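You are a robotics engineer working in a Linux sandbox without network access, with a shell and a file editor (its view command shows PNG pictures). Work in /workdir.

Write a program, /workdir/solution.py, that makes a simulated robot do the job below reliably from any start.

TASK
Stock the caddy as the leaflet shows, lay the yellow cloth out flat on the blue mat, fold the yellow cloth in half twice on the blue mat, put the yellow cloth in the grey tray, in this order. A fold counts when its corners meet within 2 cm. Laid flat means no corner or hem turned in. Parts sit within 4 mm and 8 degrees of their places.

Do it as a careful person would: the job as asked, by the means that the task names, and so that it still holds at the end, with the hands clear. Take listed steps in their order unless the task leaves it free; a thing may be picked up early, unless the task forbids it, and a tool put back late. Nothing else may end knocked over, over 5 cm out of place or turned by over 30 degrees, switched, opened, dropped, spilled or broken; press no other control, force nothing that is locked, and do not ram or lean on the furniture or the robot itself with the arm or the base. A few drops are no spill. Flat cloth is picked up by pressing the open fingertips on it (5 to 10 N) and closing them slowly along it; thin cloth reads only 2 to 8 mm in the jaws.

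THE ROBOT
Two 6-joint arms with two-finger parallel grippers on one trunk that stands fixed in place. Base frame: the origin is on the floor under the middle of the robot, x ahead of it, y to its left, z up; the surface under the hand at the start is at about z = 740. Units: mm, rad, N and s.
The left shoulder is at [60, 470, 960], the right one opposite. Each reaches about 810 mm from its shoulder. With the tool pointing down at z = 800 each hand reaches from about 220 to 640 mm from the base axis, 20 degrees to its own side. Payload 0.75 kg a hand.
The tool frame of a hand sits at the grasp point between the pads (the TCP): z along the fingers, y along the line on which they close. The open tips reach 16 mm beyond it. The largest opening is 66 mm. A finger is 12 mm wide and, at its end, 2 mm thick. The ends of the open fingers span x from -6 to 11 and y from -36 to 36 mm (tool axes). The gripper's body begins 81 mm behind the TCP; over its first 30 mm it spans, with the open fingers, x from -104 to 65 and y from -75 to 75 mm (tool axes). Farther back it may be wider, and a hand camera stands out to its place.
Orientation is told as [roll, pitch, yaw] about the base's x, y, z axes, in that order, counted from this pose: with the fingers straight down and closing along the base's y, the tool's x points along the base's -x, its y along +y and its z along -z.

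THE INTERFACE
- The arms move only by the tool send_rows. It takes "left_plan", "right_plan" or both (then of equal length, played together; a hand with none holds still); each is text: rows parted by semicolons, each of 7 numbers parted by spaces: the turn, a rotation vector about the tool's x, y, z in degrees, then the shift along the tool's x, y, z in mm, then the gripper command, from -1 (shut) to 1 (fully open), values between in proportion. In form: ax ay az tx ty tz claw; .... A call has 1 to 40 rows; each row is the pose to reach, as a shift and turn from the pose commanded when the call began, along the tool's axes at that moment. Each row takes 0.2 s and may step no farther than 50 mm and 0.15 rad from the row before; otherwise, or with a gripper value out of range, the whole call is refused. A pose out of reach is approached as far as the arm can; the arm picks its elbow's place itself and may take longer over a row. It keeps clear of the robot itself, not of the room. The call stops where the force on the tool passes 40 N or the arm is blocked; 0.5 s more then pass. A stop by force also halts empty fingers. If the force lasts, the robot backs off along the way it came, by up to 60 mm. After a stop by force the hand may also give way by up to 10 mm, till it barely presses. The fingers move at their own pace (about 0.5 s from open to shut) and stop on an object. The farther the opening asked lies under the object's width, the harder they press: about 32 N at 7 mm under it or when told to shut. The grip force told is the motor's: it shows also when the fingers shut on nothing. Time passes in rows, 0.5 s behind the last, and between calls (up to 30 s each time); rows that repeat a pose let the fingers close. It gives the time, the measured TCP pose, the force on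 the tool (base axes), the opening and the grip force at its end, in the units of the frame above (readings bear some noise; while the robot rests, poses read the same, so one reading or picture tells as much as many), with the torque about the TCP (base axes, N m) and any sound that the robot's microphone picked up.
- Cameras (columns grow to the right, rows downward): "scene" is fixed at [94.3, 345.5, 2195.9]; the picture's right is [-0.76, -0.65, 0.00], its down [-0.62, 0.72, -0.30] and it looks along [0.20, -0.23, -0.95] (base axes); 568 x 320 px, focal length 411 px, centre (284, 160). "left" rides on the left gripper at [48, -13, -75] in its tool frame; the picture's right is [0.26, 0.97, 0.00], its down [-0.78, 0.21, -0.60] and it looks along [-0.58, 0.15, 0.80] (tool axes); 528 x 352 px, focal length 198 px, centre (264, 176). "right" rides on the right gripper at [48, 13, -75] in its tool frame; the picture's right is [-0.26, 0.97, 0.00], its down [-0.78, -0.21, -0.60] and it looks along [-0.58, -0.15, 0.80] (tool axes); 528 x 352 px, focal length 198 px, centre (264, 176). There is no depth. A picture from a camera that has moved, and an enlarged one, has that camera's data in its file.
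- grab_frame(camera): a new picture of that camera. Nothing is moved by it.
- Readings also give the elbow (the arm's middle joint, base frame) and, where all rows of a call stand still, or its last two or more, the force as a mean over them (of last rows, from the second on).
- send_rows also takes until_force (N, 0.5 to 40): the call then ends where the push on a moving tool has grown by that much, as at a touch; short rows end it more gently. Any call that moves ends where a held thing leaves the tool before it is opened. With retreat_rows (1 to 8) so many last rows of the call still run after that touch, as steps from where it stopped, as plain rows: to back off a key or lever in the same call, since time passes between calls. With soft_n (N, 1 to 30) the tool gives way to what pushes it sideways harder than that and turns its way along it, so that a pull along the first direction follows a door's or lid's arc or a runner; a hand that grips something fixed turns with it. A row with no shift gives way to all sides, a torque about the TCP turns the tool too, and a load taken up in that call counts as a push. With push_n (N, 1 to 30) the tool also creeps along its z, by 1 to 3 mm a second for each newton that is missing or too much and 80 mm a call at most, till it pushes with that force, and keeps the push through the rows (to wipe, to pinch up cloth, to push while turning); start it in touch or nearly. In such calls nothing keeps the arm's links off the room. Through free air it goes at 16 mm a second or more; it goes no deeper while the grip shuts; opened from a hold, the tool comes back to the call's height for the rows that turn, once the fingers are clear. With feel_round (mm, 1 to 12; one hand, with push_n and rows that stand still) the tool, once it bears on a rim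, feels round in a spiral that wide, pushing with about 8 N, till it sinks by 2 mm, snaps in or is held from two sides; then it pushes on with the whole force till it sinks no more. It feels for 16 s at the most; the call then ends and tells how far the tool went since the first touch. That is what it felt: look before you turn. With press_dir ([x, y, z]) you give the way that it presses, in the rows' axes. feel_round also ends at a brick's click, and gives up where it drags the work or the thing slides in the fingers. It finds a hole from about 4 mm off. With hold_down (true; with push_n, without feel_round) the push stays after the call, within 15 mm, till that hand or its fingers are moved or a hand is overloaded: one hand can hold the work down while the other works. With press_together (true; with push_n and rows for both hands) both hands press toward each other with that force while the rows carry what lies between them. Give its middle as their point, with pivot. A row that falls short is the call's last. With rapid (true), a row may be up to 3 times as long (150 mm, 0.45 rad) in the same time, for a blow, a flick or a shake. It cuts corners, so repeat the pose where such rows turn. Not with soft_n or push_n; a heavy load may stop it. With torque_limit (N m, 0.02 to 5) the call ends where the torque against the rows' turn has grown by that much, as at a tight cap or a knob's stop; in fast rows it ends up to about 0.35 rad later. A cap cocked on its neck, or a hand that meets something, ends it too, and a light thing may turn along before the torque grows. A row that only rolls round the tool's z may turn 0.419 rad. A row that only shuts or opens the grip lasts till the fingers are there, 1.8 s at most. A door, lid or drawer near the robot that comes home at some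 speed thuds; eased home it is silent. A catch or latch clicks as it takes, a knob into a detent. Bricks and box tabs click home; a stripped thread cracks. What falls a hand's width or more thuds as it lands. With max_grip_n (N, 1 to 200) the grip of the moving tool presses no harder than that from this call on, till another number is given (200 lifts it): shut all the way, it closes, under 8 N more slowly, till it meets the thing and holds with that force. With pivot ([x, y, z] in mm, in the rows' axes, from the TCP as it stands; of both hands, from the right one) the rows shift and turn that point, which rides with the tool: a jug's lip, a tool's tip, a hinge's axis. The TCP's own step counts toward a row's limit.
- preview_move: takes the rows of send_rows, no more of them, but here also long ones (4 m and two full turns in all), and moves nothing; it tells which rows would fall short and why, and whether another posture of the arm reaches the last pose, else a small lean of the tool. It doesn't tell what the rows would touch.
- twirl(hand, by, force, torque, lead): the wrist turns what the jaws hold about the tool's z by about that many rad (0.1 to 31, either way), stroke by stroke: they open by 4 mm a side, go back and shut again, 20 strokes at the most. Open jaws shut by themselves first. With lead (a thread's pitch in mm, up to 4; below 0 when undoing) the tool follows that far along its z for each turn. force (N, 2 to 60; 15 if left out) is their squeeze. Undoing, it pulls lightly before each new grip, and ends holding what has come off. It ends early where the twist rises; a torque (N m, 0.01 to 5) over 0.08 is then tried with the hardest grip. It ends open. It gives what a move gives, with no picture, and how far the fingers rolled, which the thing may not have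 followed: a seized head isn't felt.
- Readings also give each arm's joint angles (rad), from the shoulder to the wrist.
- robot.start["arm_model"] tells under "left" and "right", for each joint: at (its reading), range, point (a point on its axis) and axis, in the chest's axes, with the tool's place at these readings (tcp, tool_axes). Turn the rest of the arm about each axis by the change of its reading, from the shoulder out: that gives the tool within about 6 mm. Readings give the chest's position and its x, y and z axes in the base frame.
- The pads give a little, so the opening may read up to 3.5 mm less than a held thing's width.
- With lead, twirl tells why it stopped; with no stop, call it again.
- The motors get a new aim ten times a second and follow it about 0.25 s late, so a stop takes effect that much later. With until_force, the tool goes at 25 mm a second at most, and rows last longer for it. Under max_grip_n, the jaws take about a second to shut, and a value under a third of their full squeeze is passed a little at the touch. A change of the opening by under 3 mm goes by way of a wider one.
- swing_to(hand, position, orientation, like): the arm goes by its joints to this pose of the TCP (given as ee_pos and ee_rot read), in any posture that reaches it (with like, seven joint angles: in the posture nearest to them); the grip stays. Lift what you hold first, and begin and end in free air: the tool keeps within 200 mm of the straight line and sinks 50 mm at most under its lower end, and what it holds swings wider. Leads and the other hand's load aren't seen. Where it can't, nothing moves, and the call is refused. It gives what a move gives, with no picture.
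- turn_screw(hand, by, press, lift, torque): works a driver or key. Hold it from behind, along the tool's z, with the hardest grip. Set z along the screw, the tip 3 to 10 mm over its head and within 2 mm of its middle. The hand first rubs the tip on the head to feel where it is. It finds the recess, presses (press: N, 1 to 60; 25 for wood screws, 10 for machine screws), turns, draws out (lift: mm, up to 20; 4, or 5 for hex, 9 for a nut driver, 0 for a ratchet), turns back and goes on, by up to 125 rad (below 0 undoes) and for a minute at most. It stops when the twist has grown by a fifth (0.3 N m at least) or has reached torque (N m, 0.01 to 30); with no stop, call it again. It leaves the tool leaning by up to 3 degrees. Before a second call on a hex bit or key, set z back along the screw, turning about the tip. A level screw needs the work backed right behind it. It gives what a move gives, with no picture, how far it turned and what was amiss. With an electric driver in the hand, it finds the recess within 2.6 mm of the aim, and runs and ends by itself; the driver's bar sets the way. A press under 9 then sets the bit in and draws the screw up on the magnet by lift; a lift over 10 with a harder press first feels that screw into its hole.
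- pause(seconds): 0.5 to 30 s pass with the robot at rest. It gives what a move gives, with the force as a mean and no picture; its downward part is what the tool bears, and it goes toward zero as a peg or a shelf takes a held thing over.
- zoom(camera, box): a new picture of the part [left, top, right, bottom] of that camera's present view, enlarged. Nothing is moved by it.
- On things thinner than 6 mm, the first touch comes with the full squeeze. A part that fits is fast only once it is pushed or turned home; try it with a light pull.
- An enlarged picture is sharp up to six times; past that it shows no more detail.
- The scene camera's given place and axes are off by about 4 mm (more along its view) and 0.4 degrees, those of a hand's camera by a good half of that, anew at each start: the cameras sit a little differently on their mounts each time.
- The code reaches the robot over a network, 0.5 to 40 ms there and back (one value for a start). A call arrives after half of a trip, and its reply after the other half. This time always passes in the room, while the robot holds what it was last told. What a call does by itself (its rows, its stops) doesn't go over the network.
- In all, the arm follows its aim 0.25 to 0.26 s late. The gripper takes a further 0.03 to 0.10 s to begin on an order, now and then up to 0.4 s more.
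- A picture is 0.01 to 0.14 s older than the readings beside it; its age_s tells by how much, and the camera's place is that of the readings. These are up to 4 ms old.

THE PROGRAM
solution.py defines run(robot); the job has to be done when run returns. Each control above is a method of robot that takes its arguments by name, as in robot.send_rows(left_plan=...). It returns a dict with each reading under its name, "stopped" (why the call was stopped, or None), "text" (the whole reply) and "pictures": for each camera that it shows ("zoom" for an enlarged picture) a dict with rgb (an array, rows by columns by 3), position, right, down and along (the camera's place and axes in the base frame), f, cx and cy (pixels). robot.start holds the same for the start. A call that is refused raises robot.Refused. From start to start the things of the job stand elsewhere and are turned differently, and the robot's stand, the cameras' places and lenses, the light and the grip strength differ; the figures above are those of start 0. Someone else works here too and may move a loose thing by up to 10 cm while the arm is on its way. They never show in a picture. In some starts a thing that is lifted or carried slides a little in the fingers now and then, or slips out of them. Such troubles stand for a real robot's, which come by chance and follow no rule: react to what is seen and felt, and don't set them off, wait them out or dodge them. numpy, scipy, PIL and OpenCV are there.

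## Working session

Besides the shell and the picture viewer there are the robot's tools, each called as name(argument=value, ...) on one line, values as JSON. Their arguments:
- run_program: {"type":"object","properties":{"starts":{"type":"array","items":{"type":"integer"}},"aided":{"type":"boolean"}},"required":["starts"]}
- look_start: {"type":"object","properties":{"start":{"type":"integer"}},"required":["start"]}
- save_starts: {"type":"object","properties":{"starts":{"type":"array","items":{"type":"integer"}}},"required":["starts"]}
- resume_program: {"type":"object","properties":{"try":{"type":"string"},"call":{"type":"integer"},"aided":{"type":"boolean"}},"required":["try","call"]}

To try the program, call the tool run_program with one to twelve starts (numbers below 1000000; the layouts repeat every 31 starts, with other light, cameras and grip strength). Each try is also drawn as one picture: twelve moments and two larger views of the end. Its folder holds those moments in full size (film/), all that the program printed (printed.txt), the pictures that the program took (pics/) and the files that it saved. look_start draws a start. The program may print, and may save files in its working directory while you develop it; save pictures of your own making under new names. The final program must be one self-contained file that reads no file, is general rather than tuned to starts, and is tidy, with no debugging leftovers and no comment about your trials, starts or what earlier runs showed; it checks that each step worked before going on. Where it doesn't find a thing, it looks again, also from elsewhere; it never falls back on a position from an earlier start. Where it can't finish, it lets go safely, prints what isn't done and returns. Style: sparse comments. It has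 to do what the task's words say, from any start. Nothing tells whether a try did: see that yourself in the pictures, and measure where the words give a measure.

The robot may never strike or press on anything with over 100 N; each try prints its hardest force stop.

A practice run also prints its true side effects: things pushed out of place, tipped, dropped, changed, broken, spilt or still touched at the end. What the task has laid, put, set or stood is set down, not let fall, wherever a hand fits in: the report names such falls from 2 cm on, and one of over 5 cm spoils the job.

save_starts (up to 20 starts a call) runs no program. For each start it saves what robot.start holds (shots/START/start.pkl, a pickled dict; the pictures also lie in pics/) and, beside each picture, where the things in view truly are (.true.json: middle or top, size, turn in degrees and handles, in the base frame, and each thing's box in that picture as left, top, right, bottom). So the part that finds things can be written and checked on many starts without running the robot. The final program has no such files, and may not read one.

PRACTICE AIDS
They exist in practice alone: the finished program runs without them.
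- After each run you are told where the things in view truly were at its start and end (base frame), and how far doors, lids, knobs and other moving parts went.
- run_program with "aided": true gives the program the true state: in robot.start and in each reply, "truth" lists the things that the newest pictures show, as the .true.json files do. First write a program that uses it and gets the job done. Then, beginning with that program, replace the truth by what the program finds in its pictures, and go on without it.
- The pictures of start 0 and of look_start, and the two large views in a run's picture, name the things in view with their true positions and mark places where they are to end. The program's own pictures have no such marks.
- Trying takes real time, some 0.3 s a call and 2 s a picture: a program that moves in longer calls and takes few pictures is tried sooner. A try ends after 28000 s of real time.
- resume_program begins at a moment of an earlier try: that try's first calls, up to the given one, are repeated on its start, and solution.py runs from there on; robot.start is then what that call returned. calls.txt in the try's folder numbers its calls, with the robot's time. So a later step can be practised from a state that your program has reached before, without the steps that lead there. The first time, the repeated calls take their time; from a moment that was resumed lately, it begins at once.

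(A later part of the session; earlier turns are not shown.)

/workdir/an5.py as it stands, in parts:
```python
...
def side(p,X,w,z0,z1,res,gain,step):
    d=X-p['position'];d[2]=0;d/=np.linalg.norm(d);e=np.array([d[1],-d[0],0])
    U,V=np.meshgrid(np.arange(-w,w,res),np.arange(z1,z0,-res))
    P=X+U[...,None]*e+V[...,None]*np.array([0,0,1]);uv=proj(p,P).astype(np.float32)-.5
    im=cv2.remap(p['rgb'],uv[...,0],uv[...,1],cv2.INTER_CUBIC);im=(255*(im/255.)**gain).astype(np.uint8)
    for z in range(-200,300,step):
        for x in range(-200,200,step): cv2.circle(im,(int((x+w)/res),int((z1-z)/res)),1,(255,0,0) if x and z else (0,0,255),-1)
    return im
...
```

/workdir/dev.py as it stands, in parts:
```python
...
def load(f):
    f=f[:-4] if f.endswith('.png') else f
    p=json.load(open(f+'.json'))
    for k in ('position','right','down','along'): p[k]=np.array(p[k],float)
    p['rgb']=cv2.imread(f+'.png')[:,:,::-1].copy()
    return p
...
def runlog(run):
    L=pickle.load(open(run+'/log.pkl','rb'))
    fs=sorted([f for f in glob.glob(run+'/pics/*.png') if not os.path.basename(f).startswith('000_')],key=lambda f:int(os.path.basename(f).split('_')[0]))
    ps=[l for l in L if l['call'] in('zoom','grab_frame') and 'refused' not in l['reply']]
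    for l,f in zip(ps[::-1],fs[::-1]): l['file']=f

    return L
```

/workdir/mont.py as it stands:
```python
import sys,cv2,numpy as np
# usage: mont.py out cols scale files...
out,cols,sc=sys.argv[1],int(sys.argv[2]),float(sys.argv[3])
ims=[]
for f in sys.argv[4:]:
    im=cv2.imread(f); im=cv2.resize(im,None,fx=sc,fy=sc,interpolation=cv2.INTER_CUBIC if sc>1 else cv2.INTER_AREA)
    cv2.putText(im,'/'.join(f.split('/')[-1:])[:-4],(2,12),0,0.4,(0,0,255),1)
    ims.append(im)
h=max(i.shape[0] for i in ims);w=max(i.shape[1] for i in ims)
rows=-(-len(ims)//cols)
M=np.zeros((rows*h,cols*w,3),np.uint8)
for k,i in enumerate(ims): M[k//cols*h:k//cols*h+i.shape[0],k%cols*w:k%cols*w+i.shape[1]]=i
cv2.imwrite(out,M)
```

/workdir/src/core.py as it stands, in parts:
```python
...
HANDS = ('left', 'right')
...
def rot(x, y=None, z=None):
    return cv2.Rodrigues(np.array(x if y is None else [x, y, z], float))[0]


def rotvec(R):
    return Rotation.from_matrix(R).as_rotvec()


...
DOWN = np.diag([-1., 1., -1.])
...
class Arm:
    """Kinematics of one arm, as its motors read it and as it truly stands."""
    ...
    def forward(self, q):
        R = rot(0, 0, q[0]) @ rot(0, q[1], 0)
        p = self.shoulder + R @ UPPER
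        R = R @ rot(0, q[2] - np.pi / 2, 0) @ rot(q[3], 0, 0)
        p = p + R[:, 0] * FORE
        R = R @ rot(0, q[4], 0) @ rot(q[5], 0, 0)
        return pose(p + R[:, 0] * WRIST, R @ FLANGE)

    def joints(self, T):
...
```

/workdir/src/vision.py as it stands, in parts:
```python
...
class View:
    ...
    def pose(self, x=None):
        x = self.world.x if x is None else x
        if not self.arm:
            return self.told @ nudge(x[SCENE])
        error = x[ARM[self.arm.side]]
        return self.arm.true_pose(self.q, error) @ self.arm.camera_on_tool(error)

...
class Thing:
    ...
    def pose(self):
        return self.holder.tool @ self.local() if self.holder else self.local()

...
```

View /workdir/v/a.png

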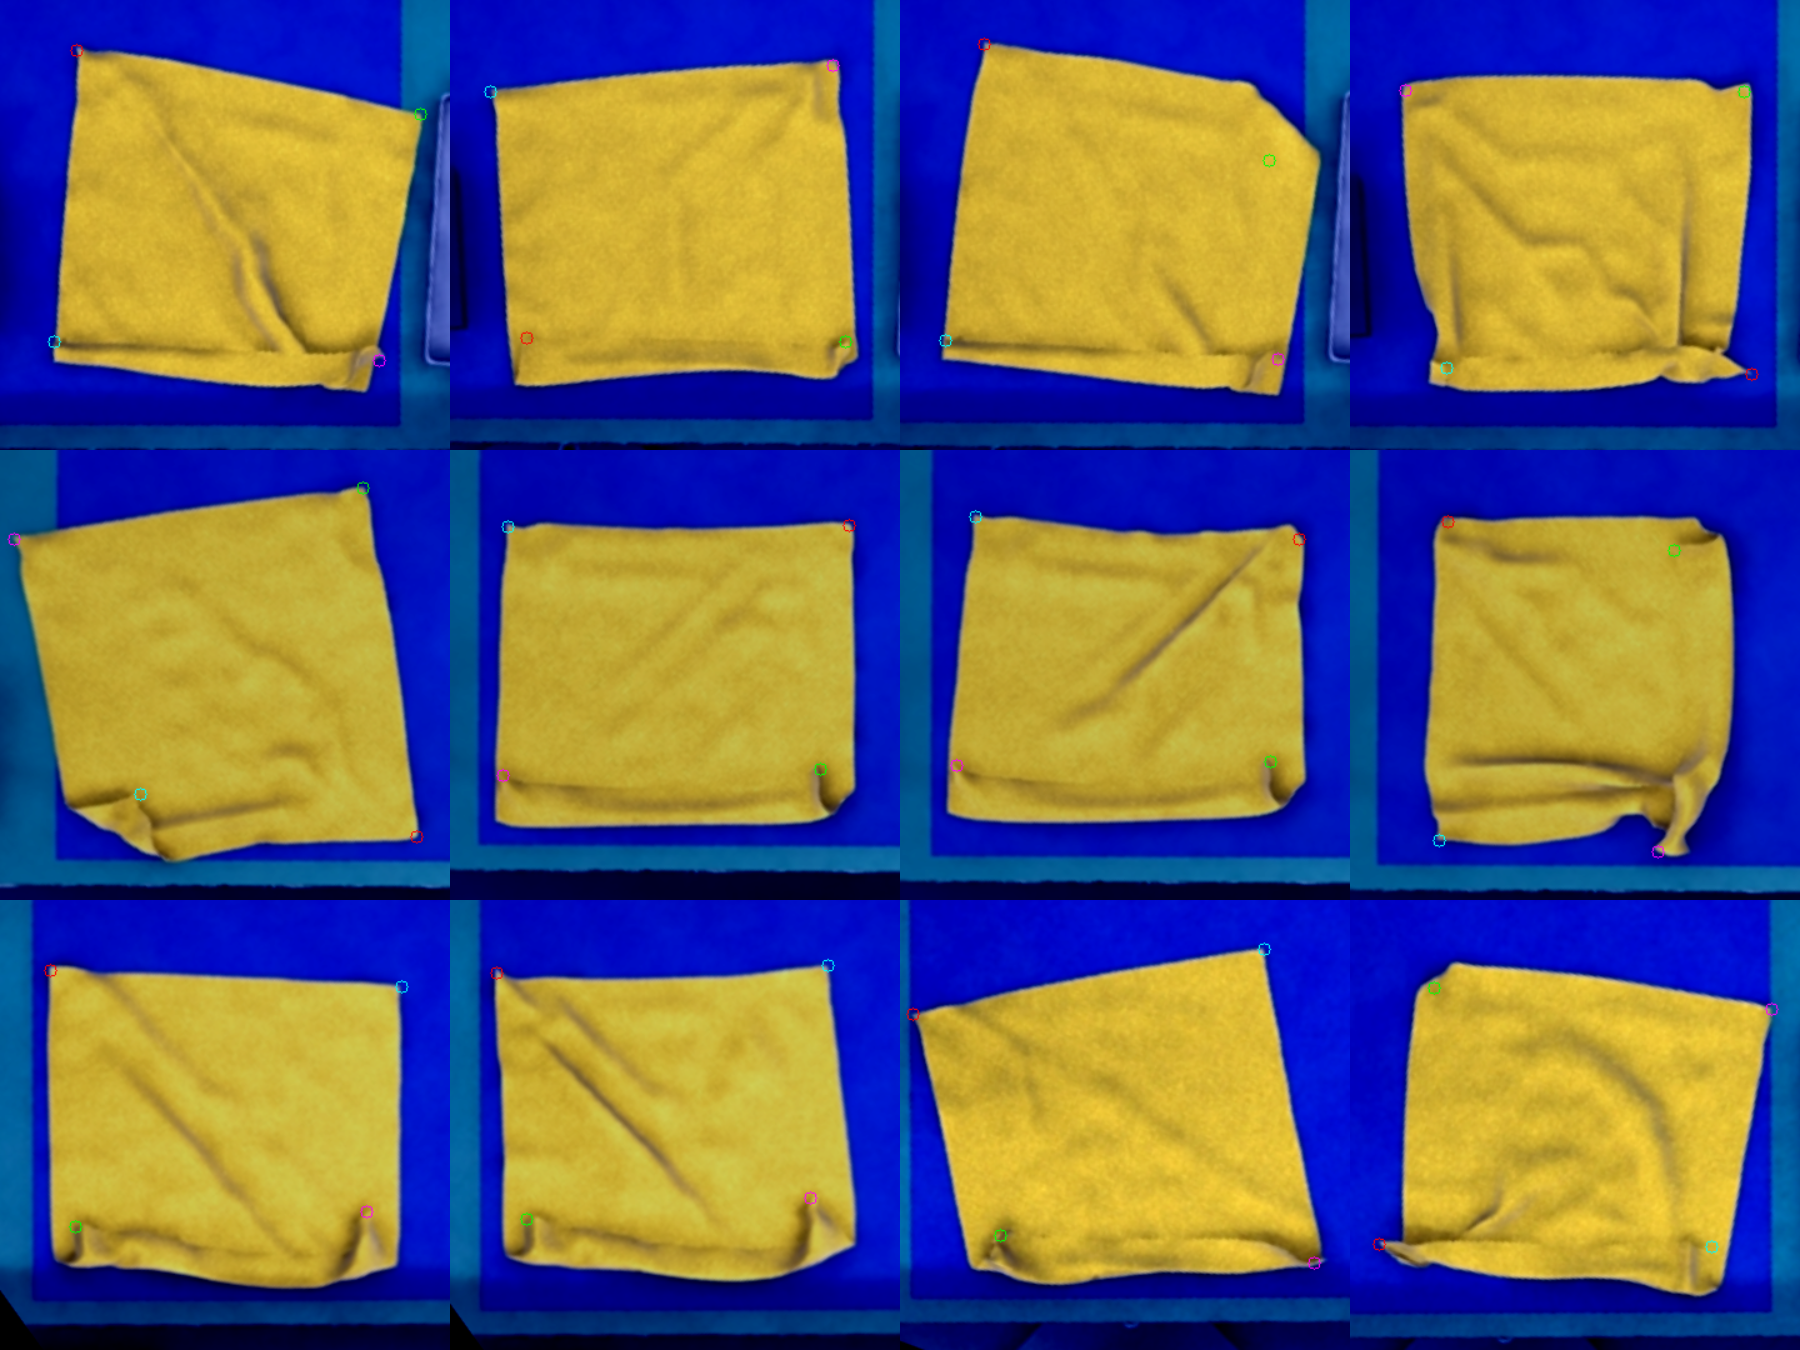

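```bash
cd /workdir
cat > kfit.py <<'P'
from lib import *
def jac(arm,q):
    T=arm.forward(q);J=[]
    for e in np.eye(6)*1e-5:
        U=arm.forward(q+e);J.append(np.r_[(U[:3,3]-T[:3,3])/1000,rotvec(U[:3,:3]@T[:3,:3].T)]/1e-5)
    return np.array(J).T
for run in sorted(glob.glob('runs/031*'))[:8:2]:
    st=pickle.load(open(run+'/start.pkl','rb'));L=pickle.load(open(run+'/log.pkl','rb'))
    for h in HANDS:
        arm=Arm(h,st['arm_model'][h],st['chest position']);aim=None;rows=[]
        P=lambda p,r:pose(p,Rotation.from_euler('xyz',r).as_matrix()@DOWN)
        for l in L:
            r=l['reply'];a=l['args']
            if l['call']=='swing_to' and a['hand']==h: aim=P(a['position'],a['orientation'])
            if l['call']=='send_rows' and h+'_plan' in a and 'refused' not in r:
                v=np.array(a[h+'_plan'].split(';')[-1].split(),float);aim=aim@pose(v[3:6],rot(np.radians(v[:3])));read=P(r[h+'_ee_pos'],r[h+'_ee_rot'])
                if r['stopped'] or 'out of reach' in r['text']: aim=read;continue
                q=arm.joints(read);rows.append((q,arm.joints(aim)-q,jac(arm,q).T@np.r_[r[h+'_contact_force'],r[h+'_wrist_torque']]))
        q,d,t=map(np.array,zip(*rows));out=[]
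        for j in range(6):
            A=np.c_[d[:,j],np.ones(len(q)),np.sin(q[:,1]+.2),np.sin(q[:,1]+q[:,2]),np.sin(q[:,1]+q[:,2]+q[:,4])]
            c=np.linalg.lstsq(A,-t[:,j],rcond=None)[0];out.append('%d: K%.0f r%.2f/%.2f g%s'%(j,c[0],(A@c+t[:,j]).std(),t[:,j].std(),(-1000*c[1:]/c[0]).round().astype(int) if j in(1,2,4) else ''))
        print(run[-3:],h,len(q),' | '.join(out))
P
python3 kfit.py; python3 mont.py v/a.png 3 1 shots/{6,13,16,8,2,10}/pics/000_scene.png
```

```text
rt1 left 314 0: K31 r0.38/0.42 g | 1: K71 r1.57/2.03 g[-49 -23  59  23] | 2: K59 r1.11/1.32 g[-32   5  25 -18] | 3: K10 r0.14/0.15 g | 4: K32 r0.85/0.91 g[-26  22  23   1] | 5: K1 r0.03/0.03 g
rt1 right 158 0: K34 r0.51/0.56 g | 1: K58 r1.75/2.18 g[  4 -54  21  50] | 2: K58 r1.51/1.74 g[-52   2  47  -7] | 3: K7 r0.17/0.18 g | 4: K31 r1.25/1.32 g[-73  14  82   8] | 5: K1 r0.03/0.04 g
t12 left 261 0: K20 r0.32/0.34 g | 1: K71 r1.38/1.91 g[-34 -34  44  14] | 2: K93 r0.94/1.22 g[-8  1  0 -6] | 3: K3 r0.12/0.13 g | 4: K62 r0.96/1.07 g[ 0  2 -1  1] | 5: K3 r0.04/0.04 g
t12 right 153 0: K37 r0.34/0.39 g | 1: K41 r1.59/1.82 g[-12 -44  29   5] | 2: K93 r1.18/1.48 g[-10   5  -2 -16] | 3: K5 r0.13/0.14 g | 4: K2 r1.09/1.14 g[-675  666  388 -867] | 5: K1 r0.03/0.04 g
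t14 left 240 0: K29 r0.28/0.30 g | 1: K100 r1.50/2.20 g[-20 -12  22  12] | 2: K92 r0.88/1.26 g[-15  -1  13 -10] | 3: K9 r0.12/0.13 g | 4: K40 r0.80/0.85 g[-8  8 11  2] | 5: K3 r0.04/0.05 g
t14 right 148 0: K30 r0.34/0.37 g | 1: K62 r1.60/2.02 g[-31 -21  45 -17] | 2: K121 r1.13/1.56 g[-10   9   1  -8] | 3: K2 r0.15/0.15 g | 4: K39 r1.13/1.18 g[ -4   6  15 -17] | 5: K1 r0.03/0.03 g
t17 left 235 0: K21 r0.38/0.41 g | 1: K64 r1.38/1.89 g[-73 -35  93   9] | 2: K71 r1.01/1.30 g[-17   7   8 -11] | 3: K3 r0.14/0.15 g | 4: K3 r0.89/0.90 g[-433  167  411 -135] | 5: K1 r0.03/0.03 g
t17 right 143 0: K58 r0.31/0.49 g | 1: K91 r1.90/2.61 g[-14 -30  28   4] | 2: K86 r1.27/1.60 g[-4  0 -6 -1] | 3: K6 r0.19/0.20 g | 4: K25 r1.00/1.05 g[-17  29  16 -15] | 5: K0 r0.04/0.04 g
```

View /workdir/v/a.png

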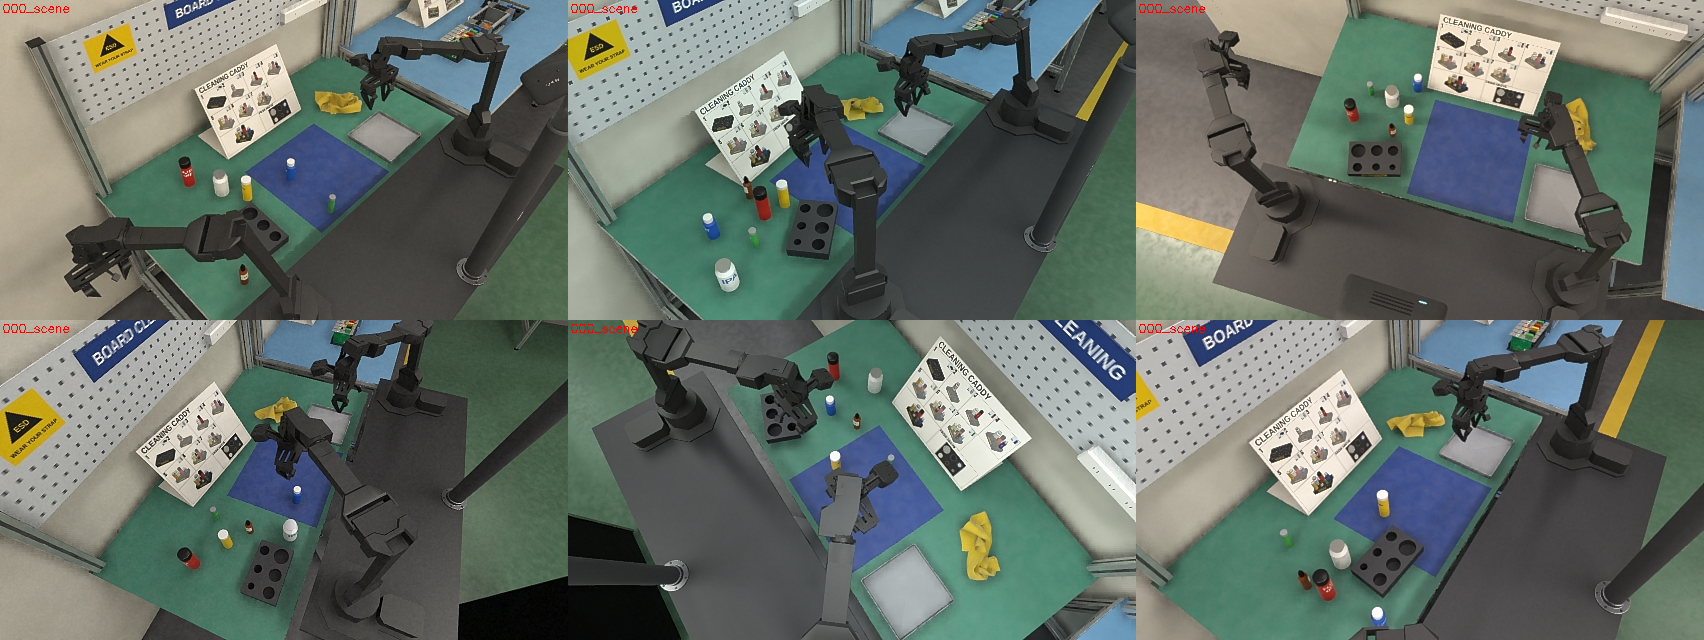

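```bash
cd /workdir && sed -i "s/r\[h+'_wrist_torque'\]\]/0,0,0]/" kfit.py && python3 kfit.py; sed -i "s/r\[h+'_contact_force'\],0,0,0\]/r[h+'_contact_force'],np.array(r[h+'_wrist_torque'])*-1]/" kfit.py && python3 kfit.py | head -3; python3 - <<'P'
from dev import *
L=runlog('runs/031_start5')
for k in (236,237,254,263,264,265,282):
    r=L[k-1]['reply'];print(k,[(r[h+'_contact_force'],r[h+'_wrist_torque'],r.get(h+'_mean force')) for h in('left','right')])
P
```

```text
rt1 left 314 0: K31 r0.38/0.42 g | 1: K74 r1.61/2.11 g[-52 -23  63  23] | 2: K61 r1.13/1.36 g[-38   3  33 -16] | 3: K9 r0.14/0.15 g | 4: K27 r0.83/0.88 g[-47  23  47   2] | 5: K0 r0.00/0.00 g
rt1 right 158 0: K33 r0.50/0.55 g | 1: K61 r1.82/2.27 g[  8 -55  18  50] | 2: K61 r1.55/1.80 g[-47  -1  43  -5] | 3: K5 r0.16/0.17 g | 4: K22 r1.27/1.31 g[-100   14  116   12] | 5: K0 r0.00/0.00 g
t12 left 261 0: K23 r0.31/0.34 g | 1: K77 r1.46/2.04 g[-34 -34  44  14] | 2: K100 r0.98/1.30 g[-9 -1  3 -5] | 3: K0 r0.12/0.12 g | 4: K47 r0.97/1.03 g[-4  0  5  1] | 5: K0 r0.00/0.00 g
t12 right 153 0: K36 r0.34/0.39 g | 1: K43 r1.65/1.89 g[-10 -45  28   2] | 2: K98 r1.22/1.54 g[ -9   3  -2 -17] | 3: K4 r0.13/0.14 g | 4: K-6 r1.12/1.17 g[ 171 -159 -104  246] | 5: K-0 r0.00/0.00 g
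t14 left 240 0: K30 r0.28/0.31 g | 1: K105 r1.57/2.30 g[-22 -12  24  12] | 2: K99 r0.91/1.34 g[-17  -1  15 -11] | 3: K3 r0.11/0.11 g | 4: K28 r0.80/0.84 g[-19  11  24   1] | 5: K-0 r0.00/0.00 g
t14 right 148 0: K30 r0.33/0.36 g | 1: K66 r1.68/2.12 g[-26 -21  40 -18] | 2: K128 r1.15/1.62 g[-9  9  0 -9] | 3: K-0 r0.12/0.13 g | 4: K26 r1.13/1.15 g[ -5   8  21 -28] | 5: K0 r0.00/0.00 g
t17 left 235 0: K22 r0.39/0.42 g | 1: K67 r1.42/1.95 g[-75 -35  95   9] | 2: K72 r1.05/1.35 g[-21   6  12 -11] | 3: K2 r0.14/0.14 g | 4: K-3 r0.89/0.90 g[ 465 -144 -456  128] | 5: K0 r0.00/0.00 g
t17 right 143 0: K56 r0.31/0.48 g | 1: K93 r1.92/2.65 g[-13 -30  27   2] | 2: K89 r1.29/1.64 g[-2 -1 -7 -3] | 3: K2 r0.19/0.20 g | 4: K20 r1.02/1.06 g[-20  35  20 -26] | 5: K0 r0.00/0.00 g
rt1 left 314 0: K31 r0.39/0.42 g | 1: K78 r1.66/2.20 g[-55 -22  66  24] | 2: K63 r1.17/1.42 g[-44   1  40 -15] | 3: K8 r0.17/0.18 g | 4: K21 r0.83/0.88 g[-79  26  83   2] | 5: K-1 r0.03/0.03 g
rt1 right 158 0: K32 r0.50/0.55 g | 1: K65 r1.89/2.38 g[ 11 -56  16  50] | 2: K63 r1.61/1.88 g[-42  -4  40  -4] | 3: K4 r0.17/0.18 g | 4: K13 r1.30/1.32 g[-160   12  192   23] | 5: K-1 r0.03/0.04 g
t12 left 261 0: K27 r0.32/0.35 g | 1: K83 r1.55/2.18 g[-33 -35  44  14] | 2: K108 r1.04/1.40 g[-11  -2   6  -4] | 3: K-3 r0.13/0.13 g | 4: K32 r1.00/1.02 g[-12  -4  16   2] | 5: K-3 r0.04/0.04 g
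236 [([1.7, -1.8, 1.9], [0.07, 0.08, -0.01], None), ([1.0, 0.0, 1.9], [-0.07, 0.1, 0.01], None)]
237 [([-2.2, 4.3, 22.3], [0.42, 0.31, -0.05], None), ([-0.6, -2.7, 14.7], [-0.02, 0.39, 0.02], None)]
254 [([-2.2, 5.5, 24.7], [0.24, 0.89, -0.07], None), ([-3.2, -5.7, 8.2], [-0.29, 0.06, -0.02], None)]
263 [([-3.7, 5.9, 2.4], [0.07, 0.1, 0.07], None), ([0.0, 0.8, 1.8], [-0.1, 0.07, -0.01], None)]
264 [([-6.2, 7.2, 8.9], [0.35, 0.22, 0.07], None), ([-4.0, -4.4, 9.8], [-0.12, -0.1, -0.09], None)]
265 [([-6.4, 7.2, 10.1], [0.37, 0.25, 0.05], None), ([-5.1, -6.5, 12.9], [-0.03, -0.26, -0.13], None)]
282 [([-2.9, 1.0, 12.3], [0.22, 0.32, -0.02], None), ([-5.6, -6.7, 8.7], [-0.11, 0.17, -0.05], None)]
```

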